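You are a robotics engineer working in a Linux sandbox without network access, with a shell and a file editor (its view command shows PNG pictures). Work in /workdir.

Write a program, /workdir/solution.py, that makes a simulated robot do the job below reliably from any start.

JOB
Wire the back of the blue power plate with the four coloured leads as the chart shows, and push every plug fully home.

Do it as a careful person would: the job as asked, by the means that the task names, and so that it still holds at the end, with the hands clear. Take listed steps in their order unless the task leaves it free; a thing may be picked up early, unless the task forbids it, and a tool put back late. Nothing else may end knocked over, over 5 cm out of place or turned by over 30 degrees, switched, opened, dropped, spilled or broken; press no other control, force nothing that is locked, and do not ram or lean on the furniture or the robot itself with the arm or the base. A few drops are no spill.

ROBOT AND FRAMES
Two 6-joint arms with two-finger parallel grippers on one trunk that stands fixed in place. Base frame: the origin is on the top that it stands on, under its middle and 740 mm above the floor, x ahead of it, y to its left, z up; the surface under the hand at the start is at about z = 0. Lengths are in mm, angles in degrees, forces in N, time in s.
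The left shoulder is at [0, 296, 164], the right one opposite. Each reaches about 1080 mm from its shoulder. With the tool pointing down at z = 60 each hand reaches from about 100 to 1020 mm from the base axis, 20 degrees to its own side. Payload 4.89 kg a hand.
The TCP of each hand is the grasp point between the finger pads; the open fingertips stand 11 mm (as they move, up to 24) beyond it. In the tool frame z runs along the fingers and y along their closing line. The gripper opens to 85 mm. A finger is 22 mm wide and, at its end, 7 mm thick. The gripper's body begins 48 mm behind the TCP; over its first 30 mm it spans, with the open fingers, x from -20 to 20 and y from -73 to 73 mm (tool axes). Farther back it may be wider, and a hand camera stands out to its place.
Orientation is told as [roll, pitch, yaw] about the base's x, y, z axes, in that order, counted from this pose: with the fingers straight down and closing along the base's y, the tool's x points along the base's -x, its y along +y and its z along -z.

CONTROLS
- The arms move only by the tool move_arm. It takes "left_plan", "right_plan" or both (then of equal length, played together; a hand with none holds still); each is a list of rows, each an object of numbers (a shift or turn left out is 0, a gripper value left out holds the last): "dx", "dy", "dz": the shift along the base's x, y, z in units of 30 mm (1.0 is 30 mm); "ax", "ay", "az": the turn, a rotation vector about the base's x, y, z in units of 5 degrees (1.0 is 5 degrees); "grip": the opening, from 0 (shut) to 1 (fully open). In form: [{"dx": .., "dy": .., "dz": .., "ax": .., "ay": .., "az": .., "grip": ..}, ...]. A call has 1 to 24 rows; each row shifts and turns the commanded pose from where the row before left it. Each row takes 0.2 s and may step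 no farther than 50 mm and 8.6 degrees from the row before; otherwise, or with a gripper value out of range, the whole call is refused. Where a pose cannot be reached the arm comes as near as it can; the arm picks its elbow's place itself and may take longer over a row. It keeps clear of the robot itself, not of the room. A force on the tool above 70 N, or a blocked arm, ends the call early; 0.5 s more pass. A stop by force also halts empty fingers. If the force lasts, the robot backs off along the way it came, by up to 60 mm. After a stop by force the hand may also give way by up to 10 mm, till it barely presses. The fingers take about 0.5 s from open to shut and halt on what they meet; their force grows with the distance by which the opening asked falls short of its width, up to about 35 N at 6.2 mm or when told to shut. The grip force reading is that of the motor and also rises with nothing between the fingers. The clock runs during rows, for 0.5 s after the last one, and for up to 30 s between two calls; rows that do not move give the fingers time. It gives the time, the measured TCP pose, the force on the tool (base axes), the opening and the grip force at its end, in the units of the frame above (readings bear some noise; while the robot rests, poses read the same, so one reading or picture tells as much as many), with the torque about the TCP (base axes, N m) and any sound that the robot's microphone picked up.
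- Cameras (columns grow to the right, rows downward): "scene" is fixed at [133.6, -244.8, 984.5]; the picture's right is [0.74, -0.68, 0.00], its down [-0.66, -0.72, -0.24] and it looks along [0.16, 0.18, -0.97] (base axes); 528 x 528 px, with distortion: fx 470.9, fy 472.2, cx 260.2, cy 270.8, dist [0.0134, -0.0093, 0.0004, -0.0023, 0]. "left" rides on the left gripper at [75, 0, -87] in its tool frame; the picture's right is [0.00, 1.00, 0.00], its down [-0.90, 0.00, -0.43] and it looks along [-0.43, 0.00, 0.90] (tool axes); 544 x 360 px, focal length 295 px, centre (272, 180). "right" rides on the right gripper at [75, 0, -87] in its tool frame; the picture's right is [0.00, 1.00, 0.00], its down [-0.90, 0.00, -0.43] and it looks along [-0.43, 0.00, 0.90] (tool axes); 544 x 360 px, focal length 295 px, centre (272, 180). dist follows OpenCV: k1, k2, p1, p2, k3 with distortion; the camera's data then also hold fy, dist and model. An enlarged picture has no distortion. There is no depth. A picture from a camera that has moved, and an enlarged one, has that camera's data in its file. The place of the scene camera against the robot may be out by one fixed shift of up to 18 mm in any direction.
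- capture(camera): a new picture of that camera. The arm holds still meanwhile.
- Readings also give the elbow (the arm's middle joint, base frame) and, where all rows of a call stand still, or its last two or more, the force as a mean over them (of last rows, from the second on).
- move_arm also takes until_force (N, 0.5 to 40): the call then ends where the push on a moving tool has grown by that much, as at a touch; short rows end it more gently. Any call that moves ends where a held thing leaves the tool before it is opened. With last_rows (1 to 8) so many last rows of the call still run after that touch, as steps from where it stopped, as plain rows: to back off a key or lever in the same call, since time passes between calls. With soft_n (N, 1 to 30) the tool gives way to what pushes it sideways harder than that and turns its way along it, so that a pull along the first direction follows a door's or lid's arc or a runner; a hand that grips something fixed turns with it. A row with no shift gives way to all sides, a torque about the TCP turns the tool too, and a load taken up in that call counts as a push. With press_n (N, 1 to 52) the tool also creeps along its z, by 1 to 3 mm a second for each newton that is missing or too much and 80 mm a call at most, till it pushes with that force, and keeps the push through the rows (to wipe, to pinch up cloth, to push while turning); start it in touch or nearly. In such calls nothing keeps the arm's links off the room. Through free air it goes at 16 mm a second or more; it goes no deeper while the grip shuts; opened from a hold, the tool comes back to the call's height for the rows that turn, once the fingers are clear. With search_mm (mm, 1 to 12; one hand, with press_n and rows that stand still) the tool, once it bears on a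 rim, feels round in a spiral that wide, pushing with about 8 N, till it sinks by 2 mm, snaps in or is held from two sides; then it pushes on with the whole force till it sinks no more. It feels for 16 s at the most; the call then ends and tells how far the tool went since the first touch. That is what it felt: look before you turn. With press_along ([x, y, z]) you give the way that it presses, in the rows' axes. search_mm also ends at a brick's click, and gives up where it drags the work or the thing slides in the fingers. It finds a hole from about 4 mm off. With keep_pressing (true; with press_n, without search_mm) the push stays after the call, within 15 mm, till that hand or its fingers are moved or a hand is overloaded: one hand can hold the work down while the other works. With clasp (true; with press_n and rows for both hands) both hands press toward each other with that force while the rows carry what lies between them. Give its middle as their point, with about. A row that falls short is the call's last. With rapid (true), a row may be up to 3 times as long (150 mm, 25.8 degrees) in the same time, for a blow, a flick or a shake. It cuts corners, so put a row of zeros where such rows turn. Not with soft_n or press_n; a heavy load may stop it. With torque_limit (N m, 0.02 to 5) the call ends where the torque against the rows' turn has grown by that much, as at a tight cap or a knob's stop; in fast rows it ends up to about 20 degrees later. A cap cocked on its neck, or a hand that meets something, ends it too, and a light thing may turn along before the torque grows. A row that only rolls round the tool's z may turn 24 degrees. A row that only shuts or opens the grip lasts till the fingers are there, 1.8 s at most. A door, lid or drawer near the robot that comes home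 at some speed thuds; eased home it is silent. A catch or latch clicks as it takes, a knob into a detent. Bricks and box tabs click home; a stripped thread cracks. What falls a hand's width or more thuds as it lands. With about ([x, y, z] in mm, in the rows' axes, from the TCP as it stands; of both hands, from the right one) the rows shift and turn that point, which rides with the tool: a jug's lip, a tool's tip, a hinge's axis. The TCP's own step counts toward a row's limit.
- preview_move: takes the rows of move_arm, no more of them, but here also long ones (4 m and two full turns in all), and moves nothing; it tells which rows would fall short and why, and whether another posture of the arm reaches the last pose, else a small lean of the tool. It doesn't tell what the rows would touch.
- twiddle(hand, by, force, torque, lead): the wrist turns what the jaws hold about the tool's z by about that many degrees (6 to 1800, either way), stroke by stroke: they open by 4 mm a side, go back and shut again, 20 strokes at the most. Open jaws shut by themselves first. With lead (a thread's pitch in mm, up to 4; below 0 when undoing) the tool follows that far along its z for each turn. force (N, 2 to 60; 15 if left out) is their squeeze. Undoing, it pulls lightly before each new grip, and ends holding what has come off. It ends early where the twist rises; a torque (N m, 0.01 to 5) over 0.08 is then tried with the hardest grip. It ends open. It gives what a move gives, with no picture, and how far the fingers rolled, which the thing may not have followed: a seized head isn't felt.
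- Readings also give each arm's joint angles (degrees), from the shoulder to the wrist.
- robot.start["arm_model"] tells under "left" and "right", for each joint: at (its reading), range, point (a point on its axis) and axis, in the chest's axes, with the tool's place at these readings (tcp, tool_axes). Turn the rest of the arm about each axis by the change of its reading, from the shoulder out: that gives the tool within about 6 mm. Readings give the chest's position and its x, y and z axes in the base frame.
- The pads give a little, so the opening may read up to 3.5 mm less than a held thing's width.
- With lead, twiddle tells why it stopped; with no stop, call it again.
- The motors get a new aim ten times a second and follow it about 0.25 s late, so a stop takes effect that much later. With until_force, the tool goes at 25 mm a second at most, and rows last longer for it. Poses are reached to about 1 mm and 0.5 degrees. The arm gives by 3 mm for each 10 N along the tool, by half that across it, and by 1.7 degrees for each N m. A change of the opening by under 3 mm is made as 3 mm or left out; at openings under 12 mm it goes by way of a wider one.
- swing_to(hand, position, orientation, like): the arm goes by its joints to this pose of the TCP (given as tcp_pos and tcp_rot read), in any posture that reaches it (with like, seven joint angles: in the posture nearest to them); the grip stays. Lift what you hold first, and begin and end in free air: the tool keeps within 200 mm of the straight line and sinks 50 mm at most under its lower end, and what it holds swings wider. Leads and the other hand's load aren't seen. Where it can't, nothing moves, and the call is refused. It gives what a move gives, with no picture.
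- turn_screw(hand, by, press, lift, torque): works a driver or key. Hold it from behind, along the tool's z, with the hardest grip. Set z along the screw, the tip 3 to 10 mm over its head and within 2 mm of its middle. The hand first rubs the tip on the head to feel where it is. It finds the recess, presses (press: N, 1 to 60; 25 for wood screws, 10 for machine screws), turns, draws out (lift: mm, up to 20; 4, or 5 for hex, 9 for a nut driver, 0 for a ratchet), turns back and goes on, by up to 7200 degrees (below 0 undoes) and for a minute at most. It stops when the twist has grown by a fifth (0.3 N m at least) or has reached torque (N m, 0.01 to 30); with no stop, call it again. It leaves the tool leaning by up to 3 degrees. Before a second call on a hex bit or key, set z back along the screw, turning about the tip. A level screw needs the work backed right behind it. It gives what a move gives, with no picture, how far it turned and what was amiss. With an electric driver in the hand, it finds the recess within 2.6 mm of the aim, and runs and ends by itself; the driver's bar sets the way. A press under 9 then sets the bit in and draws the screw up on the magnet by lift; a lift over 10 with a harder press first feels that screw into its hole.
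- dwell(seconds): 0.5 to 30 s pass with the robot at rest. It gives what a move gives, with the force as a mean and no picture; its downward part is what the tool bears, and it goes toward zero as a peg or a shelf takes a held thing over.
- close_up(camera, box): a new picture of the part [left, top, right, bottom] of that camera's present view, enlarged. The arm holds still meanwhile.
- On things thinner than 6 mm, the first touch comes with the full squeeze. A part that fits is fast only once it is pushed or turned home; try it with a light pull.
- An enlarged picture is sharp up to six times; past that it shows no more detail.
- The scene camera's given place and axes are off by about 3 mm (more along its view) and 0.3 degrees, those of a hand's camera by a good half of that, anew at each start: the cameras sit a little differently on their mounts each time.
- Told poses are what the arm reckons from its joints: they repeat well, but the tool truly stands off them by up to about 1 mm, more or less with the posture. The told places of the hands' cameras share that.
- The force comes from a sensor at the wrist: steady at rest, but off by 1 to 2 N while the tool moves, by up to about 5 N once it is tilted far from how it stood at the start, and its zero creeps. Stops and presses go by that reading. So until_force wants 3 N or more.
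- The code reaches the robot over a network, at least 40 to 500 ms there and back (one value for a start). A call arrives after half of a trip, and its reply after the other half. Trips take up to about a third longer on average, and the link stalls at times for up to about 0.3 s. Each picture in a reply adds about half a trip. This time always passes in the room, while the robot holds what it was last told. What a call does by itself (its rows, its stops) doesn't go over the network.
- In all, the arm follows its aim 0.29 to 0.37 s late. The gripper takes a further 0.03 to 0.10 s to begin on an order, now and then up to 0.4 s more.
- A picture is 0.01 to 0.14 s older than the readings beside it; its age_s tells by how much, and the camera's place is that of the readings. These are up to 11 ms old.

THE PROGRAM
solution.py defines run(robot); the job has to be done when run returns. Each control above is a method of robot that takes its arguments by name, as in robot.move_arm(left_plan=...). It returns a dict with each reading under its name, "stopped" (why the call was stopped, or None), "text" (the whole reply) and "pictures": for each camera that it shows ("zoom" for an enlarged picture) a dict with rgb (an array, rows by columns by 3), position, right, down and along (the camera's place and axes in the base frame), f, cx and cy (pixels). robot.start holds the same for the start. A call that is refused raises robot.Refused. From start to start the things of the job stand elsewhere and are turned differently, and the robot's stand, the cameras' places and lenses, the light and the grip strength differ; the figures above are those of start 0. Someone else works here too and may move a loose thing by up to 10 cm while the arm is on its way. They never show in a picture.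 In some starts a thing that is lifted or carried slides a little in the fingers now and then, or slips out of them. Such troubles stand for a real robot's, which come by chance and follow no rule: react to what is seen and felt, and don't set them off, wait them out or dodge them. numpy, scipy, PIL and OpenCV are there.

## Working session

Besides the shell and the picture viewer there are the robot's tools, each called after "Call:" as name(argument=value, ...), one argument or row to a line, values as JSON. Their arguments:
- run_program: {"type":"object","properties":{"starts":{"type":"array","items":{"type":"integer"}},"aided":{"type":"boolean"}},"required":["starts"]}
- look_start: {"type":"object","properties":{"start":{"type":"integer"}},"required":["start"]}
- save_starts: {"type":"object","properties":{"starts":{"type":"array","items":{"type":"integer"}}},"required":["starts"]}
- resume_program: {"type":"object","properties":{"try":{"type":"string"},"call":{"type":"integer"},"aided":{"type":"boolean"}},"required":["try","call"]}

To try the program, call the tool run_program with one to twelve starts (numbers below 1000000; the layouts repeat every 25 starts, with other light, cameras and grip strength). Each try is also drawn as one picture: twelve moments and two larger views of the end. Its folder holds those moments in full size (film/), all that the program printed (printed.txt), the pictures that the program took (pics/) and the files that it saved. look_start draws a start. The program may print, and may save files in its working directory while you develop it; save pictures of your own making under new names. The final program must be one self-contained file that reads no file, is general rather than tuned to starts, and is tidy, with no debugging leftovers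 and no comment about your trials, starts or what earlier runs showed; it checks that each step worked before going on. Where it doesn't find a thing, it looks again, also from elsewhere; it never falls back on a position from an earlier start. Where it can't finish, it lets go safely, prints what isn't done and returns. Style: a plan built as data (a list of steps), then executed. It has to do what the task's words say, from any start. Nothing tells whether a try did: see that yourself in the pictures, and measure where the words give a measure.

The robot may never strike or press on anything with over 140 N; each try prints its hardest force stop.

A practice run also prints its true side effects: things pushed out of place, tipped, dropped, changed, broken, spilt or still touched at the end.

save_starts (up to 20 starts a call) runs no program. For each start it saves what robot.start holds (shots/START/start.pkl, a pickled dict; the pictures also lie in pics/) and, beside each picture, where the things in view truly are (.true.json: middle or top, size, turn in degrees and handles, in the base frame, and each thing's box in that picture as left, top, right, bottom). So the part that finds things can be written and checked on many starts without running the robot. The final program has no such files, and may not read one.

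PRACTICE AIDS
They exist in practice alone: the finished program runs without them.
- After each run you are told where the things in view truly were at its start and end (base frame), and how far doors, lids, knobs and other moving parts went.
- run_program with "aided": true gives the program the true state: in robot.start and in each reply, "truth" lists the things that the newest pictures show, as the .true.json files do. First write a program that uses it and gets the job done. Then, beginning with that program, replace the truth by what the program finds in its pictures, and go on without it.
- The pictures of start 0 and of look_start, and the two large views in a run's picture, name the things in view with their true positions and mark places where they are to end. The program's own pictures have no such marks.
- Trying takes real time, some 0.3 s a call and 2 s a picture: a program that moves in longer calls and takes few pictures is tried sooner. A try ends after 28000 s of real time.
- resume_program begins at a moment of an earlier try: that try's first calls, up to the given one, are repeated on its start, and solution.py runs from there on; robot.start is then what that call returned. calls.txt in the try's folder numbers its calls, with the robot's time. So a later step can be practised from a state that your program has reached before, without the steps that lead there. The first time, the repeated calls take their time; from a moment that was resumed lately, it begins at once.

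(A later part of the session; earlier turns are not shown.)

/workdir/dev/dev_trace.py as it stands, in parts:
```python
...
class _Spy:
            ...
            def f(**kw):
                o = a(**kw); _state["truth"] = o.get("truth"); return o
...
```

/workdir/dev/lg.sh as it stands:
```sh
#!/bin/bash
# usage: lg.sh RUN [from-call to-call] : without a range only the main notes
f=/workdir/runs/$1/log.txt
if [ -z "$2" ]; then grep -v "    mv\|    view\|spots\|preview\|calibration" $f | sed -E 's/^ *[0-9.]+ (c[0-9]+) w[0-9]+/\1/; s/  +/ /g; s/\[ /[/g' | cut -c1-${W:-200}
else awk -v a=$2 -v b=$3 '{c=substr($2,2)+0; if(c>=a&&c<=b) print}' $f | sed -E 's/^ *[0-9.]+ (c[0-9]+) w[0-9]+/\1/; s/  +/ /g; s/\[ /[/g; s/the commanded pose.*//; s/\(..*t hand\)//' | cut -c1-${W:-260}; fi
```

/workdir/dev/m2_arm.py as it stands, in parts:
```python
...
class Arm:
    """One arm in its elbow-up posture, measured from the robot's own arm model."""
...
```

```bash
cd /workdir/dev; cat m7_survey.py dev_trace.py build.py lg.py show.py sp.py load.py sub.py; ls; ls /workdir /workdir/runs* | head -60
```

```text
# ---------------------------------------------------------------- the bench around the plate

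COLOURS = ("red", "yellow", "black", "green")
CHART_HALF_WIDTH, CHART_SLOPE, CHART_HEIGHT = 210.0, 1.8, 265.0
BLOCK = ((-40, -34, 0), (40, 34, 14.5))     # the wooden block beyond each end of the plate
BLOCK_HOLES = [(x, y) for x in (-22, 22) for y in (-20, 20)]


def bench_cast(views, plate):
    """A camera's colour cast, from the bare wood beside the plate."""
    spots = apply(plate, lattice(range(-150, 151, 10), (-115, -100, -85, 85, 100, 115), [0]).reshape(-1, 3))
    tints = [view.sample(chroma_of(view.rgb), view.project(spots))[view.shows(spots)] for view in views]
    return np.median(np.vstack(tints), axis=0) - WOOD_CHROMA


def mosaic(views, images, frame, xs, ys, height):
    """The mean of several views' images on a level of a frame, and how many views show each cell."""
    shown = [1 - view.flatten(view.hidden, frame, xs, ys, height, 1.0) for view in views]
    total = sum(share * view.flatten(image, frame, xs, ys, height) for share, view, image in zip(shown, views, images))
    return total / np.maximum(sum(shown), 0.5), sum(shown)


def darkness(view, size):
    """How much darker than their surroundings the things under so many pixels across are, from 0 to 1."""
    light = cv2.GaussianBlur(view.rgb, (0, 0), 0.7).max(axis=2).astype(np.float32) + 12
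    return 1 - light / cv2.morphologyEx(light, cv2.MORPH_CLOSE, disk(size / 2))


def find_chart(views, plate):
    """The frame at the middle of the chart's foot, with y pointing away from the plate."""
    xs, ys, best = np.arange(-420, 380, 4.0), np.arange(85, 330, 2.0), (-np.inf, None)
    whites = [view.mask("white") for view in views]
    for angle in range(-14, 15):
        frame = plate @ pose(axes=turn(angle * UP))
        white = mosaic(views, whites, frame, xs, ys, 0)[0]
        edge = ndimage.correlate1d(white, [-1] * 6 + [1] * 6, axis=1)
        edge = ndimage.gaussian_filter1d(ndimage.uniform_filter1d(edge, int(CHART_HALF_WIDTH / 2), axis=0), 2, axis=0)
        i, j = np.unravel_index(edge.argmax(), edge.shape)
        best = max(best, (edge[i, j], frame @ pose([xs[i], ys[j] - 2, 0])), key=lambda option: option[0])
    return best[1]


def find_block(views, plate, end):
    """The frame of the wooden block at one end of the plate, from its four holes."""
    xs, ys = end * 205 + np.arange(-60, 61.0), np.arange(-65, 66.0)
    dark = cv2.GaussianBlur(mosaic(views, [darkness(view, 9) for view in views], plate, xs, ys, BLOCK[1][2])[0], (0, 0), 1.2)
    ring = disk(7).copy()
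    ring[2:-2, 2:-2] &= 1 - disk(5)
    dots = np.clip(dark - cv2.dilate(dark, ring), 0, 0.25)
    score = cv2.GaussianBlur(sum(ndimage.shift(dots, hole, order=0) for hole in BLOCK_HOLES), (0, 0), 1.5)
    i, j = np.unravel_index(score.argmax(), score.shape)
    return plate @ pose([xs[i], ys[j], 0])


def without_lookalikes(views, colour, plate, chart):
    """Copies of the views with those parts of the chart and the plate hidden that have a lead's colour."""
    copies = []
    for view in views:
        alike = np.zeros_like(view.hidden)
        if colour == "black":
            for low, high in PLATE_BOXES[:2]:
                view.paint(alike, apply(plate, box_corners(np.subtract(low, (2, 2, 0)), np.add(high, (2, 2, 0)))))
            for low, high in PLATE_BOXES[2:]:
                view.paint(alike, apply(plate, box_corners((low[0] + 1, low[1] + 1, 30), np.subtract(high, (1, 1, 0)))), 0)
        radius = {"black": 3.5, "yellow": 7.0}.get(colour)
        for hole in HOLES if radius else ():
            view.paint(alike, apply(plate, hole + box_corners((-radius, -radius, 0), (radius, radius, 0))))
        face = [(side * (CHART_HALF_WIDTH + 5), z / CHART_SLOPE, z) for side in (-1, 1) for z in (0, CHART_HEIGHT)]
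        view.paint(alike, apply(chart, face))
        copies.append(View(view.rgb, view.camera, view.focal, view.centre, view.cast, view.hidden | alike))
    return copies


def clutter_heights(views, plate, xs, ys):
    """How high things other than the leads can stand on the bench, given where the views see bare wood."""
    bare = []
    for view in views:
        lit = darkness(view, 55 * bench_scale(view)) < 0.22
        vivid = ramp(chroma_of(view.rgb)[..., 1] - view.cast[1], 0.7, 0.9)
        leads = np.max([view.mask("red") * lit, view.mask("yellow") * lit * vivid, view.mask("green")], axis=0)
        leads = cv2.dilate(leads, disk(2)) > 0.8
        wood = (cv2.GaussianBlur(view.mask("wood"), (0, 0), 0.8) > 0.5) & lit
        bare.append(cv2.morphologyEx((wood | leads).astype(np.uint8), cv2.MORPH_OPEN, disk(2)))
    heights, standing = np.zeros((len(xs), len(ys))), True
    for level in np.arange(0, LOW, LOW / 10):
        share, count = mosaic(views, bare, plate, xs, ys, level)
        solid = ((share * count < 0.6) & (count > 1.5)).astype(np.uint8)
        standing = standing & (cv2.morphologyEx(solid, cv2.MORPH_OPEN, disk(6 if level == 0 else 3)) > 0)
        heights[standing] = level + LOW / 10
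        standing = cv2.dilate(standing.astype(np.uint8), disk(1)) > 0
    labels = cv2.connectedComponents((heights > 0).astype(np.uint8))[1]
    floor = np.isin(labels, labels[xs > xs[-1] - 100]) & (np.bincount(labels.ravel())[labels] > 2500)
    return cv2.dilate(np.where(floor, 0, heights), disk(6))


def bench_heights(cells, views, plate, chart):
    """The height of the chart and the clutter at each of these places. Unseen places count as taken."""
    xs, ys = np.arange(-480, 560, 2.0), np.arange(-340, 260, 2.0)
    clutter = clutter_heights(without_lookalikes(views, None, plate, chart), plate, xs, ys)
    clutter[np.ix_(np.abs(xs) < 185, np.abs(ys) < 110)] = 0
    u, v, _ = np.moveaxis(apply(inverse(plate), cells), 2, 0)
    heights = ndimage.map_coordinates(clutter, [(u - xs[0]) / 2, (v - ys[0]) / 2], order=0)
    heights[u < xs[0]] = LOW
    heights[(u < xs[0] + 30) & (v > 80)] = TALL
    x, y, _ = np.moveaxis(apply(inverse(chart), cells), 2, 0)
    sheet = (np.abs(x) < CHART_HALF_WIDTH + 20) & (y > -25)
    heights[sheet] = np.clip((y[sheet] + 6) * CHART_SLOPE * 1.06, 0, TALL)
    return heights


def bench_scale(view):
    return view.scale(view.on_level(np.array(view.hidden.shape[::-1]) / 2, 10))


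def place_on_rays(view, pixels, others, top):
    """For each pixel, the point on its ray that best meets the marked pixels of other views, and the miss in mm.

    others pairs each view with its map of distances to the marked pixels.
    """
    heights = np.arange(1, top, 1.0)
    points = np.stack([view.on_level(pixels, height) for height in heights], axis=1)
    total = count = 0
    for other, distances in others:
        spots = other.project(points)
        shown = other.sample(other.hidden, spots, 1.0) < 0.5
        total, count = total + shown * np.minimum(other.sample(distances, spots), 6), count + shown
    miss = (total + 0.6) / (count + 0.3) + np.zeros(points.shape[:2])
    best, rows = (miss + 0.004 * heights).argmin(axis=1), np.arange(len(pixels))
    return points[rows, best], miss[rows, best]


def distances_to(marks, view):
    """For each pixel, how far it lies from the marked ones in mm; a little below zero inside them."""
    outside, inside = (cv2.distanceTransform(part, cv2.DIST_L2, 5) for part in (1 - marks, marks))
    return np.minimum(outside, 999) / bench_scale(view) - np.minimum(inside, 1.5 * bench_scale(view)) / bench_scale(view)


def cord_pixels(view, colour):
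    """Marks for the pixels that show a cord of this colour, and pixels a few mm apart along its middle."""
    scale = bench_scale(view)
    share = view.mask(colour)
    if colour == "black":
        share = ramp(darkness(view, 9 * scale), 0.2, 0.45) * ramp(cv2.GaussianBlur(share, (0, 0), 0.7 * scale), 0.1, 0.4)
    marks = ((cv2.GaussianBlur(share, (0, 0), 0.4 * scale) > 0.5) & (view.hidden == 0)).astype(np.uint8)
    depth = cv2.GaussianBlur(cv2.distanceTransform(marks, cv2.DIST_L2, 5), (0, 0), 0.4 * scale)
    pixels = np.argwhere((depth > 0.9 * scale) & (depth > cv2.dilate(depth, np.ones((3, 3))) - 0.3))[:, ::-1]
    return marks, pixels[np.unique(pixels // (1.5 * scale), axis=0, return_index=True)[1]][:20000]


def cord_points(views, colour, plate):
    """Points on the lead of this colour, about 3 mm apart."""
    marks, middles = zip(*(cord_pixels(view, colour) for view in views))
    maps, found = [distances_to(mark, view) for mark, view in zip(marks, views)], [np.zeros((0, 3))]
    for view, pixels in zip(views, middles):
        if len(pixels):
            points, miss = place_on_rays(view, pixels, [pair for pair in zip(views, maps) if pair[0] is not view], 125)
            found.append(points[miss < 0.5])
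    points = np.vstack(found)
    if colour == "black":
        local = apply(inverse(plate), points)
        printed = [np.all((local > np.subtract(low, 2)) & (local < np.add(high, (2, 2, 1.2))), axis=1) for low, high in PLATE_BOXES]
        points = points[~np.any(printed, axis=0)]
    kept, tree = np.ones(len(points), bool), cKDTree(points)
    for first, second in sorted(tree.query_pairs(2.5)):
        kept[second] &= not kept[first]
    points = points[kept]
    gaps = cdist(points, points)
    pieces = connected_components(gaps < 9)[1]
    return points[np.isin(pieces, pieces[np.any((pieces[:, None] == pieces) & (gaps > 22), axis=1)])]


def plug_spots(views, colour):
    """Places that may hold a plug of this colour, each with the share of the views that agree on it."""
    marks, middles = [], []
    for view in views:
        scale = bench_scale(view)
        solid = ((cv2.GaussianBlur(view.mask(colour), (0, 0), scale) > 0.5) & (view.hidden == 0)).astype(np.uint8)
        depth = cv2.GaussianBlur(cv2.distanceTransform(solid, cv2.DIST_L2, 5), (0, 0), 1.5 * scale) / scale
        peaks = (depth > 4.0) & (depth < 10.5) & (depth >= cv2.dilate(depth, disk(9 * scale)))
        labels = cv2.connectedComponents((depth > 3.6).astype(np.uint8))[1]
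        peaks &= np.bincount(labels.ravel())[labels] < 420 * scale ** 2
        marks.append(cv2.dilate(peaks.astype(np.uint8), disk(2 * scale)))
        middles.append(np.argwhere(peaks)[:, ::-1])
    maps, found = [distances_to(mark, view) for mark, view in zip(marks, views)], []
    for view, pixels in zip(views, middles):
        if len(pixels):
            found += zip(*place_on_rays(view, pixels, [pair for pair in zip(views, maps) if pair[0] is not view], 85))
    spots = []
    for point, _ in sorted(found, key=lambda sighting: sighting[1]):
        if all(distance(point, spot) > 14 for spot, _ in spots):
            votes = [view.sample(gaps, view.project(point[None]))[0] < 5 for view, gaps in zip(views, maps) if view.shows(point)[0]]
            spots.append((point, sum(votes) / (len(votes) + 1)))
    return spots

import pickle as _pickle, time as _time
np.set_printoptions(precision=2, suppress=True, linewidth=220)
_state = {"n": 0, "calls": 0, "clock": 0.0, "t0": _time.time(), "views": []}
def note(*a):
    with open("log.txt", "a") as f:
        print("%6.1f c%d w%d" % (_state["clock"], _state["calls"], _time.time() - _state["t0"]), *[round(float(x), 2) if isinstance(x, (float, np.floating)) else x for x in a], file=f)
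def trace_move(hand, rows, options, reply):
    _state["calls"] += 1; _state["clock"] = reply["clock"]; h = hand.name
    extra = [l for l in reply["text"].split("\n") if not l.startswith(("left_", "right_", "chest", "clock", "stops so far")) and "joints allow" not in l]
    note("   mv", h[0], len(rows), {k: v for k, v in options.items() if k != "rapid"} or "", reply[h + "_tcp_pos"], reply[h + "_tcp_rot"], "F", reply[h + "_ft_force"], reply[h + "_ft_torque"], "o", reply[h + "_opening"], *extra)
def trace_view(hand, view, shot):
    _state["calls"] += 1; view.id = _state["n"]; _state["n"] += 1
    note("   view", view.id, hand.name, view.camera[:3, 3], view.camera[:3, 2], round(view.focal))
    _state["views"].append((view, hand.name, hand.tcp, hand.opening, hand.trim.copy(), _state.get("truth")))
    flush_views(1)
def trace_plug(title, plug, views, plate, ref=None, tcp=None):
    _state.setdefault("plugs", []).append((title, [v.id for v in views], plug and plug.colour, None if plug is None else plug.frame, plug and plug.shown)); dump("plugs", _state["plugs"])
    if plug is None: return note(title, [v.id for v in views], None)
    f = inverse(plate) @ plug.frame
    more = [] if ref is None else ["d", (plug.position - ref[:3, 3]) @ (np.eye(3) if tcp is None else tcp[:3, :3]), turn_between(ref, plug.frame) @ (np.eye(3) if tcp is None else tcp[:3, :3])]
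    note(title, [v.id for v in views], plug.colour, plug.score, np.array(list(plug.shown.values())), *(more or ["at", f[:3, 3].round(1), "pin", f[:3, 0], "boot", f[:3, 1]]))
def trace_choice(m, plate):
    if m is None: return note("choice None")
    g = inverse(plate) @ m.goal; k = m.pick
    note("choice", m.price, k.hand.name, "YZ"[k.grip.closing - 1], k.grip.slant, "camA" if k.grip.tool[0, 0] > 0 else "camB", "pick", k.price, apply(inverse(plate), m.plug.position).round(), "->", m.terminal or g[:3, 3].round(), "az", round(bearing(g[:, 1])))
def _snapshot(job):
    d = {k: v for k, v in job.__dict__.items() if k not in ("rig", "room", "hands", "attempts", "calibrated")}
    return dict(job=d, hands=[(h.offset, h.trim, h.cast, h.aim, h.mount, {k: v for k, v in h.lens.items()} if _state.get("full") else None) for h in job.hands], active=job.rig.hand and job.rig.hand.name,
                bench=cv2.imencode(".png", (job.room.bench * 10).astype(np.uint16))[1], model=job.hands[0].readings["arm_model"], readings={k: v for k, v in job.hands[0].readings.items() if k.startswith(("left_", "right_", "chest"))})
def trace_step(job, step):
    note("STEP", step.title); d = _snapshot(job); d["title"] = step.title; dump("state%d" % _state["calls"], d)
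def restore(job, d):
    job.__dict__.update(d["job"]); job.calibrated = list(job.hands); job.room.bench = job.room.ground = cv2.imdecode(d["bench"], -1) / 10.0
    for h, v in zip(job.hands, d["hands"]):
        h.offset, h.trim, h.cast, h.aim, h.mount = v[:5]
        if h.name == d["active"]: job.rig.hand = h
def skip_step(job, step):
    d = _state.get("resume")
    if d is None: return False
    if d["title"] != step.title: return True
    restore(job, _state.pop("resume")); return False
def flush_views(keep=0):
    while len(_state["views"]) > keep:
        view, name, tcp, opening, trim, truth = _state["views"].pop(0)
        _pickle.dump(dict(png=cv2.imencode(".png", view.rgb)[1], hidden=cv2.imencode(".png", view.hidden)[1], camera=view.camera, focal=view.focal, centre=view.centre, cast=view.cast, hand=name, tcp=tcp, opening=opening, trim=trim, truth=truth), open("v%03d.pkl" % view.id, "wb"))
def dump(name, data):
    _pickle.dump(data, open(name + ".pkl", "wb"))
class _Spy:
    def __init__(self, robot):
        self._r = robot; self.start = dict(robot.start)
        if "resume" in _state:
            lens = dict(rgb=np.zeros((360, 544, 3), np.uint8), f=295, cx=272, cy=180, position=[0, 0, 0], right=[1, 0, 0], down=[0, 1, 0], along=[0, 0, 1])
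            self.start = {**_state["resume"]["readings"], **robot.start, "arm_model": _state["resume"]["model"], "pictures": {"left": lens, "right": lens}}
    def __getattr__(self, k):
        a = getattr(self._r, k)
        if k in ("capture", "close_up"):
            def f(**kw):
                o = a(**kw); _state["truth"] = o.get("truth"); return o
            return f
        if k == "preview_move": _state["calls"] += 1
        return a
_run = run
def run(robot):
    try:
        _run(_Spy(robot))
    finally:
        flush_views(); note("cpu", _time.process_time())
import glob,sys,re
src=''.join(open(f).read() for f in sorted(glob.glob('/workdir/dev/m[0-9]*_*.py')))
args=sys.argv[1:]
if 'final' in args:
    src=''.join(l for l in src.splitlines(True) if not l.rstrip().endswith('#D'))
    src=re.sub(r'\n{4,}','\n\n\n',src)
else:
    for a in args:
        if a.endswith('.py'): src+=open(a).read()
    src+=open('/workdir/dev/dev_trace.py').read()
    for a in args:
        if ':' in a:
            import base64; r,c=a.split(':')
            src+='import base64 as _b\n_state["resume"]=_pickle.loads(_b.b64decode(%r)); _state["calls"]=%s\n'%(base64.b64encode(open('/workdir/runs/%s/state%s.pkl'%(r,c),'rb').read()),c)
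compile(src,'solution.py','exec')
open('/workdir/solution.py','w').write(src); print(len(src.splitlines()),'lines')
import sys,re
# brief log: lg.py RUN [from [to]]
r=sys.argv[1]; a=int(sys.argv[2]) if len(sys.argv)>2 else 0; b=int(sys.argv[3]) if len(sys.argv)>3 else 1e9
num=lambda s:[float(x) for x in re.findall(r'-?\d+\.?\d*',s)]
out=[]
for l in open('/workdir/runs/%s/log.txt'%r):
    m=re.match(r' *[\d.]+ c(\d+) w\d+ (.*)',l)
    if not m: continue
    c,t=int(m[1]),re.sub(r'  +',' ',m[2]).replace('[ ','[')
    if not a<=c<=b: continue
    if t.startswith('STEP'):
        if c>30: out.append('\nc%d %s:'%(c,t[5:].replace('connect ','').replace(' plug','').upper()))
    elif t.startswith('examine'):
        if 'None' in t: out.append('ex%d:none'%num(t)[0]); continue
        n=num(t.split(']',1)[1]); out.append('ex%d:%.2f(%d,%d,%d)%s'%(num(t)[0],n[0],*n[5:8],'~' if max(abs(n[10]),abs(n[13]))>.3 else ''))
    elif t.startswith('choice'): out.append('{'+t[7:].replace('left','L').replace('right','R').replace('. ',' ').replace('.]',']').replace(' cam','').replace('pick ','p').replace(' az ','@')+'}')
    elif t.startswith(('before grip','in hand')):
        n=num(t); big=n[1]<.55 or max(map(abs,n[6:9]))>1.2 or max(map(abs,n[9:12]))>6
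        out.append('%s%d%s'%('bg' if t[0]=='b' else 'ih',n[0],':%.2f%s%s'%(n[1],[round(x,1) for x in n[6:9]],[round(x) for x in n[9:12]]) if big else ''))
    elif t.startswith('inserted'): n=num(t); out.append('ins(%.0f,%.0f,%.0f)%s'%(*n[:3],'S' if 'True' in t else '?' if 'None' in t else ''))
    elif t.startswith('pressed'): out.append('pr'+t.split()[-1])
    elif t.startswith(' mv'):
        if ('stopped' in t and 'it sank' not in t and ("'until_force': 5" not in t)) or 'leant' in t or 'thud' in t:
            out.append('<c%d %s %s>'%(c,''.join(re.findall(r"until_force': \d+|search|press_n",t)[:1])[-7:],re.sub(r'\(\w+ hand\)|; the commanded.*|stopped in row|the force on the tool | by as much as was asked','',t.split(' o ')[1])[:110]))
    elif not t.startswith((' view','spots','calibration','hand ','cpu')): out.append('!c%d %s'%(c,t[:150]))
print(r,' '.join(out))
from load import *
r=sys.argv[1]; ids=[]
for a in sys.argv[2:]:
    ids+=list(range(int(a.split('-')[0]),int(a.split('-')[-1])+1))
import os
ids=[k for k in ids if os.path.exists(rundir(r)+'/v%03d.pkl'%k)]
ims=[shown(getview(r,k)) for k in ids]; cols=3 if len(ims)<=9 else 4 if len(ims)<=20 else 6
f=3/cols
sheet([cv2.resize(i,None,fx=f,fy=f,interpolation=cv2.INTER_AREA) for i in ims],'/workdir/v/a.png',cols,ids)
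from load import *
# usage: sp.py TITLE RUN[:view,view] ...
ims=[];labs=[]
for r in sys.argv[2:]:
    r,*sel=r.split(':'); sel=[int(x) for x in sel[0].split(',')] if sel else None
    for title,ids,colour,frame,sh in pickle.load(open(rundir(r)+'/plugs.pkl','rb')):
        if frame is not None and (sys.argv[1]=='any' or title.startswith(sys.argv[1])) and (sel is None or set(ids)&set(sel)):
            for k in ids:
                ims.append(draw(getview(r,k),Plug(colour,frame,sh),size=220,r=26)); labs.append('%s/%d'%(r.split('start')[1],k))
sheet(ims,'../v/a.png',min(len(ims),6),labs)
import glob,pickle,time,sys,json
for _f in sorted(glob.glob('/workdir/dev/m[0-9]*_*.py')): exec(compile(open(_f).read(),_f,'exec'))
from tools import sheet,pic
np.set_printoptions(precision=2,suppress=True,linewidth=200)
def note(*a): print(*[round(float(x), 2) if isinstance(x, (float, np.floating)) else x for x in a])
def trace_move(*a): pass
def trace_view(*a): pass
def trace_plug(*a): pass
def dump(*a): pass
def rundir(r): return glob.glob('/workdir/runs/'+r)[0]
def getview(r,k):
    d=pickle.load(open(rundir(r)+'/v%03d.pkl'%k,'rb'))
    v=View(cv2.imdecode(d['png'],1),d['camera'],d['focal'],d['centre'],d['cast'],cv2.imdecode(d['hidden'],0)); v.d=d; v.id=k
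    return v
def shown(v):
    im=v.rgb.copy(); im[v.hidden>0]=im[v.hidden>0]*0.7+np.array([0,0,70]); return im
def tcp_of(st,h): return pose(st[h+'_tcp_pos'],Rotation.from_euler('xyz',st[h+'_tcp_rot'],degrees=True).as_matrix()@TOOL_DOWN)
def oldview(f,cast=None):
    p,o=pic(f); st=o['st']; h=min(HANDS,key=lambda h:distance(st[h+'_tcp_pos'],p['position']))
    if cast is None: cast=np.median(chroma_of(p['rgb'][:220]).reshape(-1,2),0)-WOOD_CHROMA
    v=View(p['rgb'],camera_of(p),p['f'],(p['cx']-.5,p['cy']-.5),cast)
    for (low, high), side in itertools.product(finger_boxes(st[h+'_opening']), (-1, 1)):
        v.paint(v.hidden, apply(tcp_of(st,h), box_corners(low - 0.7, high + 0.7) * [1, side, 1]))
    v.hand=h; v.o=o
    return v
def draw(view,plug,near=None,size=200,r=24):
    P=Patch(view,plug.colour if plug else 'red',plug.position if plug else near); im=P.view.rgb.copy()
    im[P.view.hidden>0]=im[P.view.hidden>0]*0.7+np.array([0,0,70])
    if plug:
        pts,n,names,off,cl=P.edges(plug.frame,0.4)
        for q,c in zip(P.view.project(pts),cl): cv2.circle(im,tuple(np.round(q).astype(int)),1,(0,255,255) if c>0.5 else (255,0,255),-1)
    k=int((36-r)*5); im=im[k:len(im)-k,k:len(im)-k]
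    return cv2.resize(im,(size,size),interpolation=cv2.INTER_AREA)
_t=open('/workdir/dev/dev_trace.py').read()
for _n,_e in (('def trace_choice','def _snapshot'),('def restore','def skip_step')): exec(_t[_t.index(_n):_t.index(_e)])
def getjob(r,c):
    d=pickle.load(open(rundir(r)+'/state%s.pkl'%c,'rb'))
    class R: start={**pickle.load(open('/workdir/shots/0/start.pkl','rb')),**d['readings'],'arm_model':d['model']}
    J=Job(R); restore(J,d); return J
def sub(f,a,b):
    f='/workdir/dev/'+f; s=open(f).read(); assert s.count(a)==1,(f,a[:60],s.count(a)); open(f,'w').write(s.replace(a,b))
def cut(f,a,b,new):
    """replace from the start of a up to (not including) b"""
    f='/workdir/dev/'+f; s=open(f).read(); assert s.count(a)==1,(f,a[:60],s.count(a)); i=s.index(a); j=s.index(b,i+1) if b else len(s); open(f,'w').write(s[:i]+new+s[j:])
build.py
dev_trace.py
lg.py
lg.sh
load.py
m1_geom.py
m2_arm.py
m3_view.py
m4_plug.py
m5_hand.py
m6_plate.py
m7_survey.py
m80_rig.py
m81_plan.py
m90_job.py
old
q.py
show.py
sp.py
sub.py
t1.py
t2.py
t3.py
t4.py
t5.py
t6.py
t7.py
t_kin.py
t_plate0.py
t_plate1.py
t_plug.py
t_plug2.py
tools.py
x1.py
/workdir:
dev
pics
runs
shots
solution.py
start0
v

/workdir/runs:
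003_start0
004_start0
005_start0
006_start15
006_start17
006_start2
006_start20
006_start3
006_start8
007_start17
008_start0
009_start0
010_start0
011_start0
012_start0
013_start0
013_start10
013_start17
013_start21
013_start3
013_start8
014_start0
014_start12
014_start4
015_start0
015_start1
015_start12
015_start17
015_start4
015_start5
```

View /workdir/start0/pics/000_scene.png

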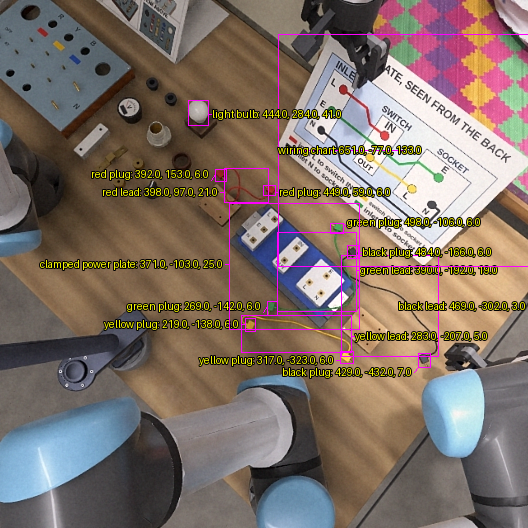

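```bash
cd /workdir/dev; python3 lg.py 015_start0; python3 lg.py 015_start17
```

```text
015_start0 
c36 YELLOW 1: ex24:0.89(27,-158,6) ex27:0.80(210,-68,6) {1.83 L Y 37.5A p0.8 [27 -159 7] -> socket L@-105} bg30 ih31 ins(-1,1,0)S pr0.51 
c85 YELLOW 2: ex41:0.85(205,-76,7) {3.21 R Y 45.0A p1.77 [206 -76 7] -> switch OUT@-90} bg44 ih45:0.75[-1.4, 1.1, -0.7][0, 0, 0] ins(0,2,1)S pr-0.74 
c129 BLACK 1: ex55:0.28(315,61,48)~ ex58:0.88(74,108,5) ex61:0.19(7,-20,82)~ {4.13 R Y 67.5B p3.99 [75 108 6] -> inlet N@-90} bg64 ih65 ins(-0,0,0)S pr-0.58 
c184 BLACK 2: ex75:0.71(160,42,8)~ {None} {None} !c208 SETBACK the fingers cannot get at the plug 
c208 BLACK 2: ex87:0.70(161,42,8)~ {None} {None} !c232 SETBACK the fingers cannot get at the plug 
c232 RED 1: ex99:0.80(-259,36,5) ex102:0.87(-152,88,5) {None} {1.97 R Y 97.5B p-0.05 [-153 89 5] -> [-180 -140 9]@144} bg105 ex106:0.81(-182,-132,5) {3.19 L Y 37.5A p2.59 [-183 -132 5] -> inlet L@90} bg112 ih113:0.75[0.4, 1.3, -0.1][0, 0, 0] ins(0,1,3) pr0.49 
c305 RED 2: ex123:0.83(-259,5,6) {None} {4.46 L Y 120.0B p1.75 [-260 6 6] -> [-80 -125 9]@93} bg126 ex127:0.72(-73,-114,11)~ {3.67 L Y 37.5B p0.96 [-73 -115 12] -> switch IN@135} bg133 ih134 ins(-1,2,-1)S pr0.24 
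c370 GREEN 1: ex144:0.89(19,120,5) ex147:0.80(29,-100,6) {5.67 R Y 67.5B p4.11 [20 121 5] -> socket E@105} {2.39 L Y 120.0B p0.81 [30 -100 6] -> [0 -140 8]@116} bg150 ex151:0.81(-7,-139,10)~ {None} {1.49 L Y 135.0B p-0.31 [-8 -139 10] -> [-80 -140 9]@69} bg157 ex158:0.81(-77,-136,8) {5.7 R Y 67.5A p4.11 [-78 -137 8] -> socket E@120} bg164 ih165 ins(0,0,1)S pr-0.92 
c464 GREEN 2: ex175:0.75(106,81,8)~ {None} {4.12 R Y 90.0B p3.23 [106 81 8] -> [260 115 8]@-153} bg178 !c497 SETBACK the fingers did not close squarely on the plug 
c497 GREEN 2: ex188:0.77(105,82,8)~ {None} {1.9 R Y 97.5A p1.04 [106 82 8] -> [260 115 8]@-153} bg191 !c529 SETBACK the fingers did not close squarely on the plug 
c529 DRAW THE HANDS CLEAR:
015_start17 
c35 YELLOW 1: ex24:0.79(271,-137,6) ex27:0.84(256,-204,6) {6.4 R Y 45.0A p1.75 [271 -138 6] -> socket L@-135} {0.96 R Y 105.0B p-0.07 [256 -205 7] -> [340 -230 8]@127} bg30 ex31:0.83(335,-230,7) {2.0 R Y 45.0B p0.83 [336 -230 7] -> switch OUT@-135} bg37 ih38:0.52[0.2, -0.0, -0.1][0, 0, 0] ins(1,0,1)S pr-0.21 
c106 YELLOW 2: ex48:0.76(127,-127,9)~ {None} {6.71 R Y 90.0A p0.56 [128 -127 10] -> [40 100 8]@-114} bg51 ex52:0.84(42,103,9)~ {10.66 R Y 67.5A p8.63 [42 103 9] -> socket L@-120} {6.1 R Y 112.5A p1.55 [42 103 9] -> [80 -140 8]@-113} bg58 ex59:0.80(95,-129,9)~ {None} {13.28 R Y 90.0A p6.39 [95 -129 9] -> [40 100 8]@-114} bg65 !c185 SETBACK the fingers did not close squarely on the plug 
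c185 YELLOW 2: ex75:0.76(65,-129,7)~ {None} {17.43 R Z 75.0B p10.45 [65 -129 8] -> [40 100 11]@-114} bg78 ex79:none <c227  85.1 heard: thud> ex91:0.87(116,-30,38) {None} {None} !c248 SETBACK the fingers cannot get at the plug 
c248 BLACK 1: ex103:0.67(133,122,7) ex106:0.77(76,127,5) {None} {1.84 R Y 82.5B p0.31 [76 127 6] -> [320 10 8]@149} bg109 ex110:0.70(303,27,8) {1.66 R Y 45.0B p0.3 [304 27 9] -> inlet N@-120} bg116 ih117 ins(-0,2,4) pr-0.2 
c318 BLACK 2: ex127:0.35(129,38,16)~ ex130:0.23(-116,30,92)~ ex133:0.33(-98,-28,71) !c354 SETBACK no loose black plug is in sight 
c354 BLACK 2: ex145:0.21(-125,-45,2) ex148:0.38(130,39,12) ex151:0.21(-114,8,104)~ !c390 SETBACK no loose black plug is in sight 
c390 RED 1: ex163:0.80(-207,-99,4) ex166:0.84(-59,109,5) {6.06 R Y 67.5B p3.84 [-60 109 6] -> inlet L@120} {5.07 R Y 105.0B p-0.15 [-60 109 6] -> [-80 115 8]@-151} bg169 ih170 ins(1,1,1) pr-0.26 
c441 RED 2: ex180:0.80(-222,-71,8) {None} {7.36 R Y 135.0B p1.37 [-223 -72 8] -> [-200 100 8]@-91} bg183 ex184:0.80(-207,100,9)~ {None} {4.66 R Y 112.5A p-0.13 [-207 100 10] -> [-20 115 8]@-159} bg190 ex191:0.80(-29,120,8)~ {None} {4.1 R Y 90.0A p0.47 [-29 121 8] -> [40 115 8]@-177} bg197 ex198:0.79(28,116,7)~ {None} {4.89 R Y 90.0A p0.4 [28 116 8] -> [40 115 8]@-177} bg204 !c540 SETBACK the fingers did not close squarely on the plug 
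c540 RED 2: ex214:0.79(27,116,8)~ {None} {4.87 R Y 90.0B p0.38 [27 117 8] -> [40 115 8]@-177} bg217 !c573 SETBACK the fingers did not close squarely on the plug 
c573 GREEN 1: ex227:0.57(-111,80,10)~ ex230:0.76(4,-153,5) {10.13 R Y 52.5A p5.21 [-111 80 10] -> socket E@45} bg233 !c611 SETBACK the fingers did not close squarely on the plug 
c611 GREEN 1: ex243:0.76(4,-153,5) ex246:0.50(-108,78,6) {None} {None} !c641 SETBACK the fingers cannot get at the plug 
c641 GREEN 2: ex258:0.78(4,-153,5) ex261:0.50(-108,78,6) {None} {None} !c671 SETBACK the fingers cannot get at the plug 
c671 GREEN 2: ex273:0.76(4,-153,6) ex276:0.49(-108,78,7)~ {None} {None} !c701 SETBACK the fingers cannot get at the plug 
c701 DRAW THE HANDS CLEAR:
```

```bash
cd /workdir/dev; ls ../runs/015_start0 | grep -v '^v[0-9]' ; ls ../runs/015_start0/film; python3 - <<'E'
import json,glob
for s in range(25):
    d=json.load(open(glob.glob('/workdir/shots/%d/pics/*scene*.true.json'%s)[0]))
    if s==0: print(str(d)[:600])
E
```

```text
bench.pkl
calls.txt
film
film.png
log.txt
pics
plugs.pkl
printed.txt
solution.py
state0.pkl
state129.pkl
state13.pkl
state184.pkl
state2.pkl
state208.pkl
state23.pkl
state232.pkl
state305.pkl
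state36.pkl
state370.pkl
state4.pkl
state464.pkl
state497.pkl
state529.pkl
state85.pkl
00_0s.png
01_39s.png
02_75s.png
03_115s.png
04_169s.png
05_247s.png
06_313s.png
07_436s.png
08_614s.png
09_817s.png
10_907s.png
11_1058s.png
{'time_s': 0.0, 'things': [{'name': 'red lead', 'centre': [398.0, 97.0, 21.0], 'corners': [[356.0, 90.0, 34.0], [436.0, 50.0, 6.0], [423.0, 145.0, 7.0], [403.0, 159.0, 6.0]], 'top_z': 50.0, 'box': [224, 168, 268, 202]}, {'name': 'red plug', 'centre': [449.0, 59.0, 6.0], 'size': [12.0, 14.0, 28.0], 'yaw': 16.0, 'tilt': 90, 'foot_top_z': [0.0, 12.0], 'box': [263, 185, 275, 195]}, {'name': 'red plug', 'centre': [392.0, 153.0, 6.0], 'size': [12.0, 14.0, 28.0], 'yaw': 3.0, 'tilt': 90, 'foot_top_z': [0.0, 12.0], 'box': [215, 169, 226, 181]}, {'name': 'green lead', 'centre': [390.0, -192.0, 19.0], 'c
```

```bash
cd /workdir/dev; python3 sp.py any 015_start0:75,175,178,191 015_start17:59,65,198,204,227,233,127; ./lg.sh 015_start0 492 497;  ./lg.sh 015_start0 524 529; ./lg.sh 015_start17 535 540
```

```text
c492 view 178 right [505.95 -293.95 126.91] [-0.32 0.51 -0.8 ] 742
c492 before grip [178] green 0.89 [0.97 0.77 0.76 0.97] d [-0.17 0.51 0.12] [-0.53 -2.88 -0.2 ]
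c493 mv r 4 {'until_force': 7} [472.3, -208.0, 33.9] [28.6, 0.6, 76.6] F [0.5, 0.8, 0.3] [-0.11, 0.02, 0.08] o 23.1
c494 mv r 2 {'until_force': 7} [472.2, -208.0, 33.9] [28.6, 0.6, 76.6] F [0.4, 0.6, 0.4] [-0.08, 0.0, 0.06] o 23.1
c495 mv r 1 [472.4, -208.0, 37.8] [28.9, 0.5, 76.6] F [-0.6, 0.3, 13.5] [0.01, 0.16, 0.04] o 0.0
c496 mv r 1 [471.7, -207.9, 38.5] [29.0, 0.5, 76.6] F [-0.5, 0.3, -0.3] [-0.04, -0.06, 0.02] o 22.8
c497 mv r 5 [497.8, -214.0, 81.7] [28.9, 0.5, 76.5] F [0.5, 0.8, -0.2] [-0.13, 0.06, 0.06] o 22.8
c497 SETBACK the fingers did not close squarely on the plug
c497 STEP connect green plug 2
c524 mv r 3 [484.3, -204.1, 52.4] [-28.6, -2.9, -93.4] F [0.9, 0.3, 0.6] [-0.04, 0.06, 0.04] o 23.1
c525 view 191 right [529.55 -126.56 123.14] [-0.46 -0.44 -0.77] 743
c525 before grip [191] green 0.95 [0.98 0.99 0.8 0.97] d [-0.26 -0.32 -0.06] [0.75 -0.5 -2.29]
c526 mv r 4 {'until_force': 7} [473.3, -204.1, 33.6] [-28.6, -2.9, -93.4] F [0.8, 0.4, 0.3] [-0.06, 0.06, 0.05] o 23.1
c527 mv r 1 [474.7, -204.1, 38.0] [-28.7, -2.8, -93.4] F [-0.1, -0.2, 13.1] [-0.01, 0.23, 0.05] o 0.0
c528 mv r 1 [474.9, -203.9, 37.9] [-28.7, -2.7, -93.4] F [0.6, 0.5, 0.3] [-0.08, 0.03, 0.05] o 22.8
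c529 mv r 5 [499.6, -203.7, 82.0] [-28.7, -2.7, -93.4] F [0.6, 0.4, -0.1] [-0.06, 0.05, 0.03] o 22.8
c529 SETBACK the fingers did not close squarely on the plug
c529 STEP draw the hands clear
c535 view 204 right [367.28 -566.56 133.15] [0.52 0.15 -0.84] 737
c535 before grip [204] red 0.88 [0.98 0.99 0.47 0.97] d [0.31 -0.07 -0.4 ] [0.34 -0.26 -0.7 ]
c536 mv r 4 {'until_force': 7} [451.2, -552.2, 34.3] [18.8, -1.9, -16.0] F [-0.1, -1.1, -1.8] [0.24, -0.05, 0.03] o 23.2
c537 mv r 2 {'until_force': 7} [451.4, -553.7, 35.4] [18.8, -2.0, -16.5] F [-0.5, -0.5, -1.8] [0.16, -0.1, -0.01] o 23.2
c538 mv r 1 [451.6, -554.4, 39.8] [18.9, -2.0, -16.5] F [0.0, -0.2, 9.8] [0.26, 0.05, 0.01] o 0.0
c539 mv r 1 [451.9, -554.7, 41.0] [18.8, -1.9, -16.5] F [-0.3, -0.4, -1.7] [0.15, -0.08, 0.0] o 22.7
c540 mv r 5 [443.7, -570.1, 86.7] [18.8, -2.0, -16.5] F [0.0, -0.5, -2.3] [0.17, -0.03, -0.01] o 22.7
c540 SETBACK the fingers did not close squarely on the plug
c540 STEP connect red plug 2
```

View /workdir/v/a.png

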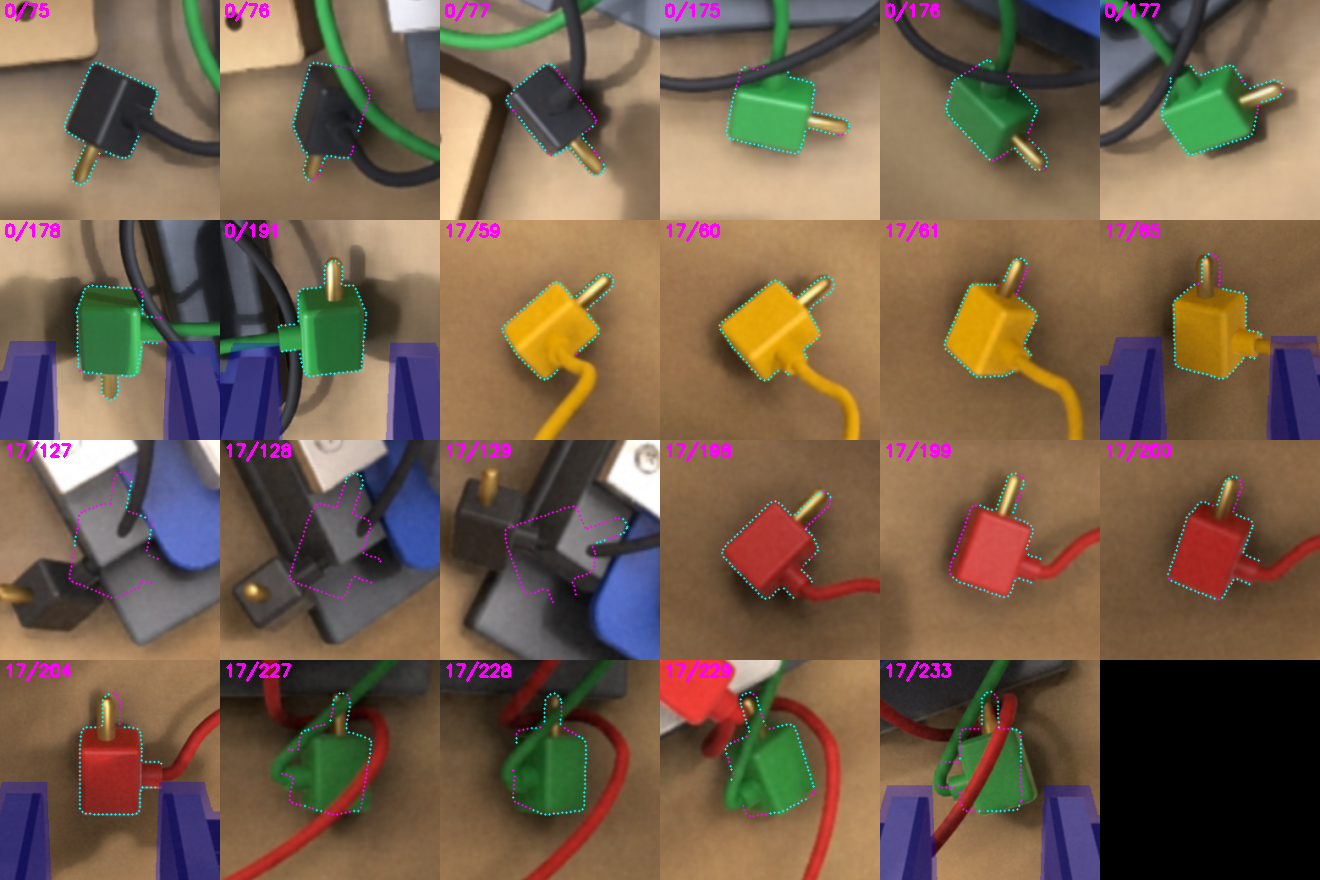

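```bash
cd /workdir/dev; python3 - <<'E'
import json,glob,pickle,numpy as np
for s in range(25):
    d=json.load(open(glob.glob('/workdir/shots/%d/pics/*scene*.true.json'%s)[0]))
    st=pickle.load(open('/workdir/shots/%d/start.pkl'%s,'rb'))
    B={h:(np.array(st['arm_model'][h]['point'][0])+st['chest position'])[:2] for h in('left','right')}
    p=[t for t in d['things'] if 'plate' in t['name']][0]; c=np.array(p['centre'][:2])
    P=np.array([t['centre'][:2] for t in d['things'] if 'plug' in t['name']])
    print(s,c,p.get('yaw'),'L %d R %d'%tuple(np.linalg.norm(c-B[h]) for h in B),len(P),'plugs L %d-%d R %d-%d'%tuple(f(np.linalg.norm(P-B[h],axis=1)) for h in B for f in(min,max)),'minx',P[:,0].min())
print(st['arm_model']['left']['range'])
E
```

```text
0 [ 371. -103.] -87.0 L 608 R 444 8 plugs L 426-928 R 274-662 minx 219.0
1 [349.   3.] -80.0 L 507 R 512 8 plugs L 422-836 R 342-803 minx 383.0
2 [ 374. -183.] -85.0 L 680 R 393 8 plugs L 396-914 R 181-577 minx 227.0Traceback (most recent call last):
  File "<stdin>", line 6, in <module>
IndexError: list index out of range
```

```bash
cd /workdir/dev; python3 show.py 015_start0 192-194 165 166 167
```

```text
(no output)
```

View /workdir/v/a.png

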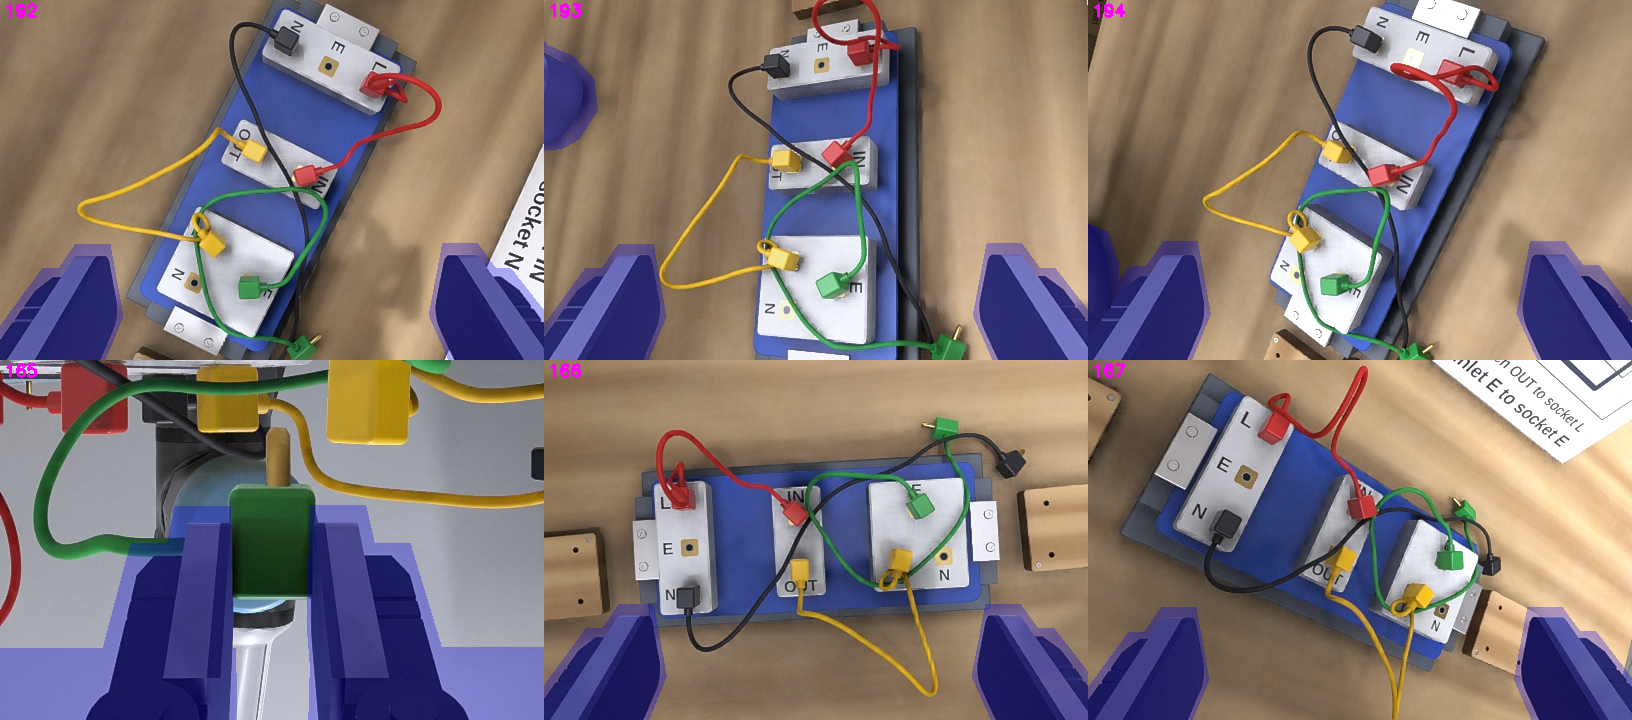

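```bash
cd /workdir/dev; python3 - <<'E'
import json,glob,pickle,numpy as np
for s in range(25):
    T=[]
    for f in glob.glob('/workdir/shots/%d/pics/*.true.json'%s): T+=json.load(open(f))['things']
    st=pickle.load(open('/workdir/shots/%d/start.pkl'%s,'rb'))
    B={h:(np.array(st['arm_model'][h]['point'][0])+st['chest position'])[:2] for h in('left','right')}
    P=np.unique(np.array([t['centre'][:2] for t in T if 'plug' in t['name']]).reshape(-1,2),axis=0)
    p=[t for t in T if 'plate' in t['name']]
    if not p: print(s,'no plate',P); continue
    p=p[0]; c=np.array(p['centre'][:2])
    print(s,c,p.get('yaw'),'L %d R %d'%tuple(np.linalg.norm(c-B[h]) for h in B),len(P),'plugs L %d-%d R %d-%d'%tuple(f(np.linalg.norm(P-B[h],axis=1)) for h in B for f in(min,max)),'minx',P[:,0].min())
print(st['arm_model']['left']['range'],B)
from load import *
a=Arm(st['arm_model']['left'],np.array(st['chest position'])); print(a.__dict__)
E
```

```text
0 [ 371. -103.] -87.0 L 608 R 444 8 plugs L 426-928 R 274-662 minx 219.0
1 [349.   3.] -80.0 L 507 R 512 8 plugs L 422-836 R 342-803 minx 383.0
2 [ 374. -183.] -85.0 L 680 R 393 8 plugs L 396-914 R 181-577 minx 227.0
3 no plate [[  86. -113.]
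 [ 125. -286.]
 [ 168. -103.]
 [ 181.  -26.]
 [ 237. -385.]
 [ 297. -363.]
 [ 435.   43.]
 [ 524.  106.]]
4 [390. -91.] -85.0 L 608 R 466 8 plugs L 407-724 R 303-794 minx 194.0
5 [343. -85.] -82.0 L 578 R 438 7 plugs L 297-734 R 176-677 minx 178.0
6 [352. -97.] -88.0 L 593 R 435 6 plugs L 530-901 R 260-610 minx 231.0
7 [345. -67.] -81.0 L 564 R 453 7 plugs L 372-897 R 328-776 minx 231.0
8 no plate [[ 225.  -21.]
 [ 250. -274.]
 [ 288. -374.]
 [ 354. -362.]
 [ 410. -258.]
 [ 458.    3.]
 [ 484. -127.]]
9 [ 366. -108.] -106.0 L 610 R 436 8 plugs L 294-845 R 157-700 minx 170.0
10 no plate [[  83. -706.]
 [ 174. -375.]
 [ 189. -736.]
 [ 240. -292.]
 [ 253. -741.]
 [ 267. -165.]
 [ 370. -175.]
 [ 394. -528.]]
11 no plate [[ 197. -167.]
 [ 207. -266.]
 [ 210. -220.]
 [ 250.  -13.]
 [ 340.  174.]
 [ 404. -202.]
 [ 451.   43.]
 [ 462.   85.]]
12 [ 336. -100.] -92.0 L 588 R 422 7 plugs L 391-816 R 216-748 minx 271.0
13 [ 316. -118.] -100.0 L 595 R 395 8 plugs L 266-850 R 262-628 minx 160.0
14 [ 314. -103.] -99.0 L 581 R 406 8 plugs L 341-888 R 213-687 minx 273.0
15 [ 357. -152.] -89.0 L 644 R 400 8 plugs L 367-943 R 214-632 minx 267.0
16 no plate [[ 220.  -93.]
 [ 245.  -10.]
 [ 284.  203.]
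 [ 340.  215.]
 [ 373. -356.]
 [ 492.   14.]
 [ 494. -204.]
 [ 509.  197.]]
17 no plate [[ 135. -775.]
 [ 191. -521.]
 [ 197. -790.]
 [ 244. -312.]
 [ 398. -347.]
 [ 446. -452.]
 [ 456. -651.]
 [ 464. -588.]]
18 no plate [[ 194.  -81.]
 [ 210.  178.]
 [ 218.  -17.]
 [ 267. -284.]
 [ 416. -229.]
 [ 420. -116.]
 [ 428. -282.]
 [ 452. -425.]]
19 no plate [[ 245. -187.]
 [ 250. -225.]
 [ 266.  255.]
 [ 270.  214.]
 [ 389.  194.]
 [ 460.  220.]
 [ 522. -276.]
 [ 535. -336.]]
20 no plate [[ 181.   42.]
 [ 230.  165.]
 [ 282. -162.]
 [ 288. -200.]
 [ 298. -272.]
 [ 300.  290.]
 [ 402.  152.]
 [ 423.   93.]]
21 [ 339. -194.] -95.0 L 674 R 359 8 plugs L 364-1005 R 175-606 minx 229.0
22 no plate [[ 179. -115.]
 [ 212.   93.]
 [ 228.   10.]
 [ 336. -354.]
 [ 368. -364.]
 [ 377.  219.]
 [ 399. -168.]
 [ 422.  -13.]]
23 [ 347. -118.] -85.0 L 609 R 416 6 plugs L 349-883 R 338-541 minx 160.0
24 [ 374. -146.] -86.0 L 647 R 416 8 plugs L 368-903 R 250-599 minx 246.0
[[-170.0, 170.0], [-95.0, 112.0], [0.0, 0.0], [2.0, 164.0], [-66.0, 273.0], [-170.0, 170.0], [-175.0, 175.0]] {'left': array([ 60. , 419.9]), 'right': array([  60. , -420.1])}
{'base': array([ 60. , 419.9, 164. ]), 'side': -1.0, 'upper': np.float64(425.00860261986884), 'fore': np.float64(391.9858579610898), 'offset': 134.00345999999996, 'wrist': 100.04086000000001, 'tool': 242.04248000000004, 'limits': array([[-170.,  170.],
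       [ -95.,  112.],
       [   2.,  164.],
       [ -66.,  273.],
       [-170.,  170.],
       [-175.,  175.]])}
```

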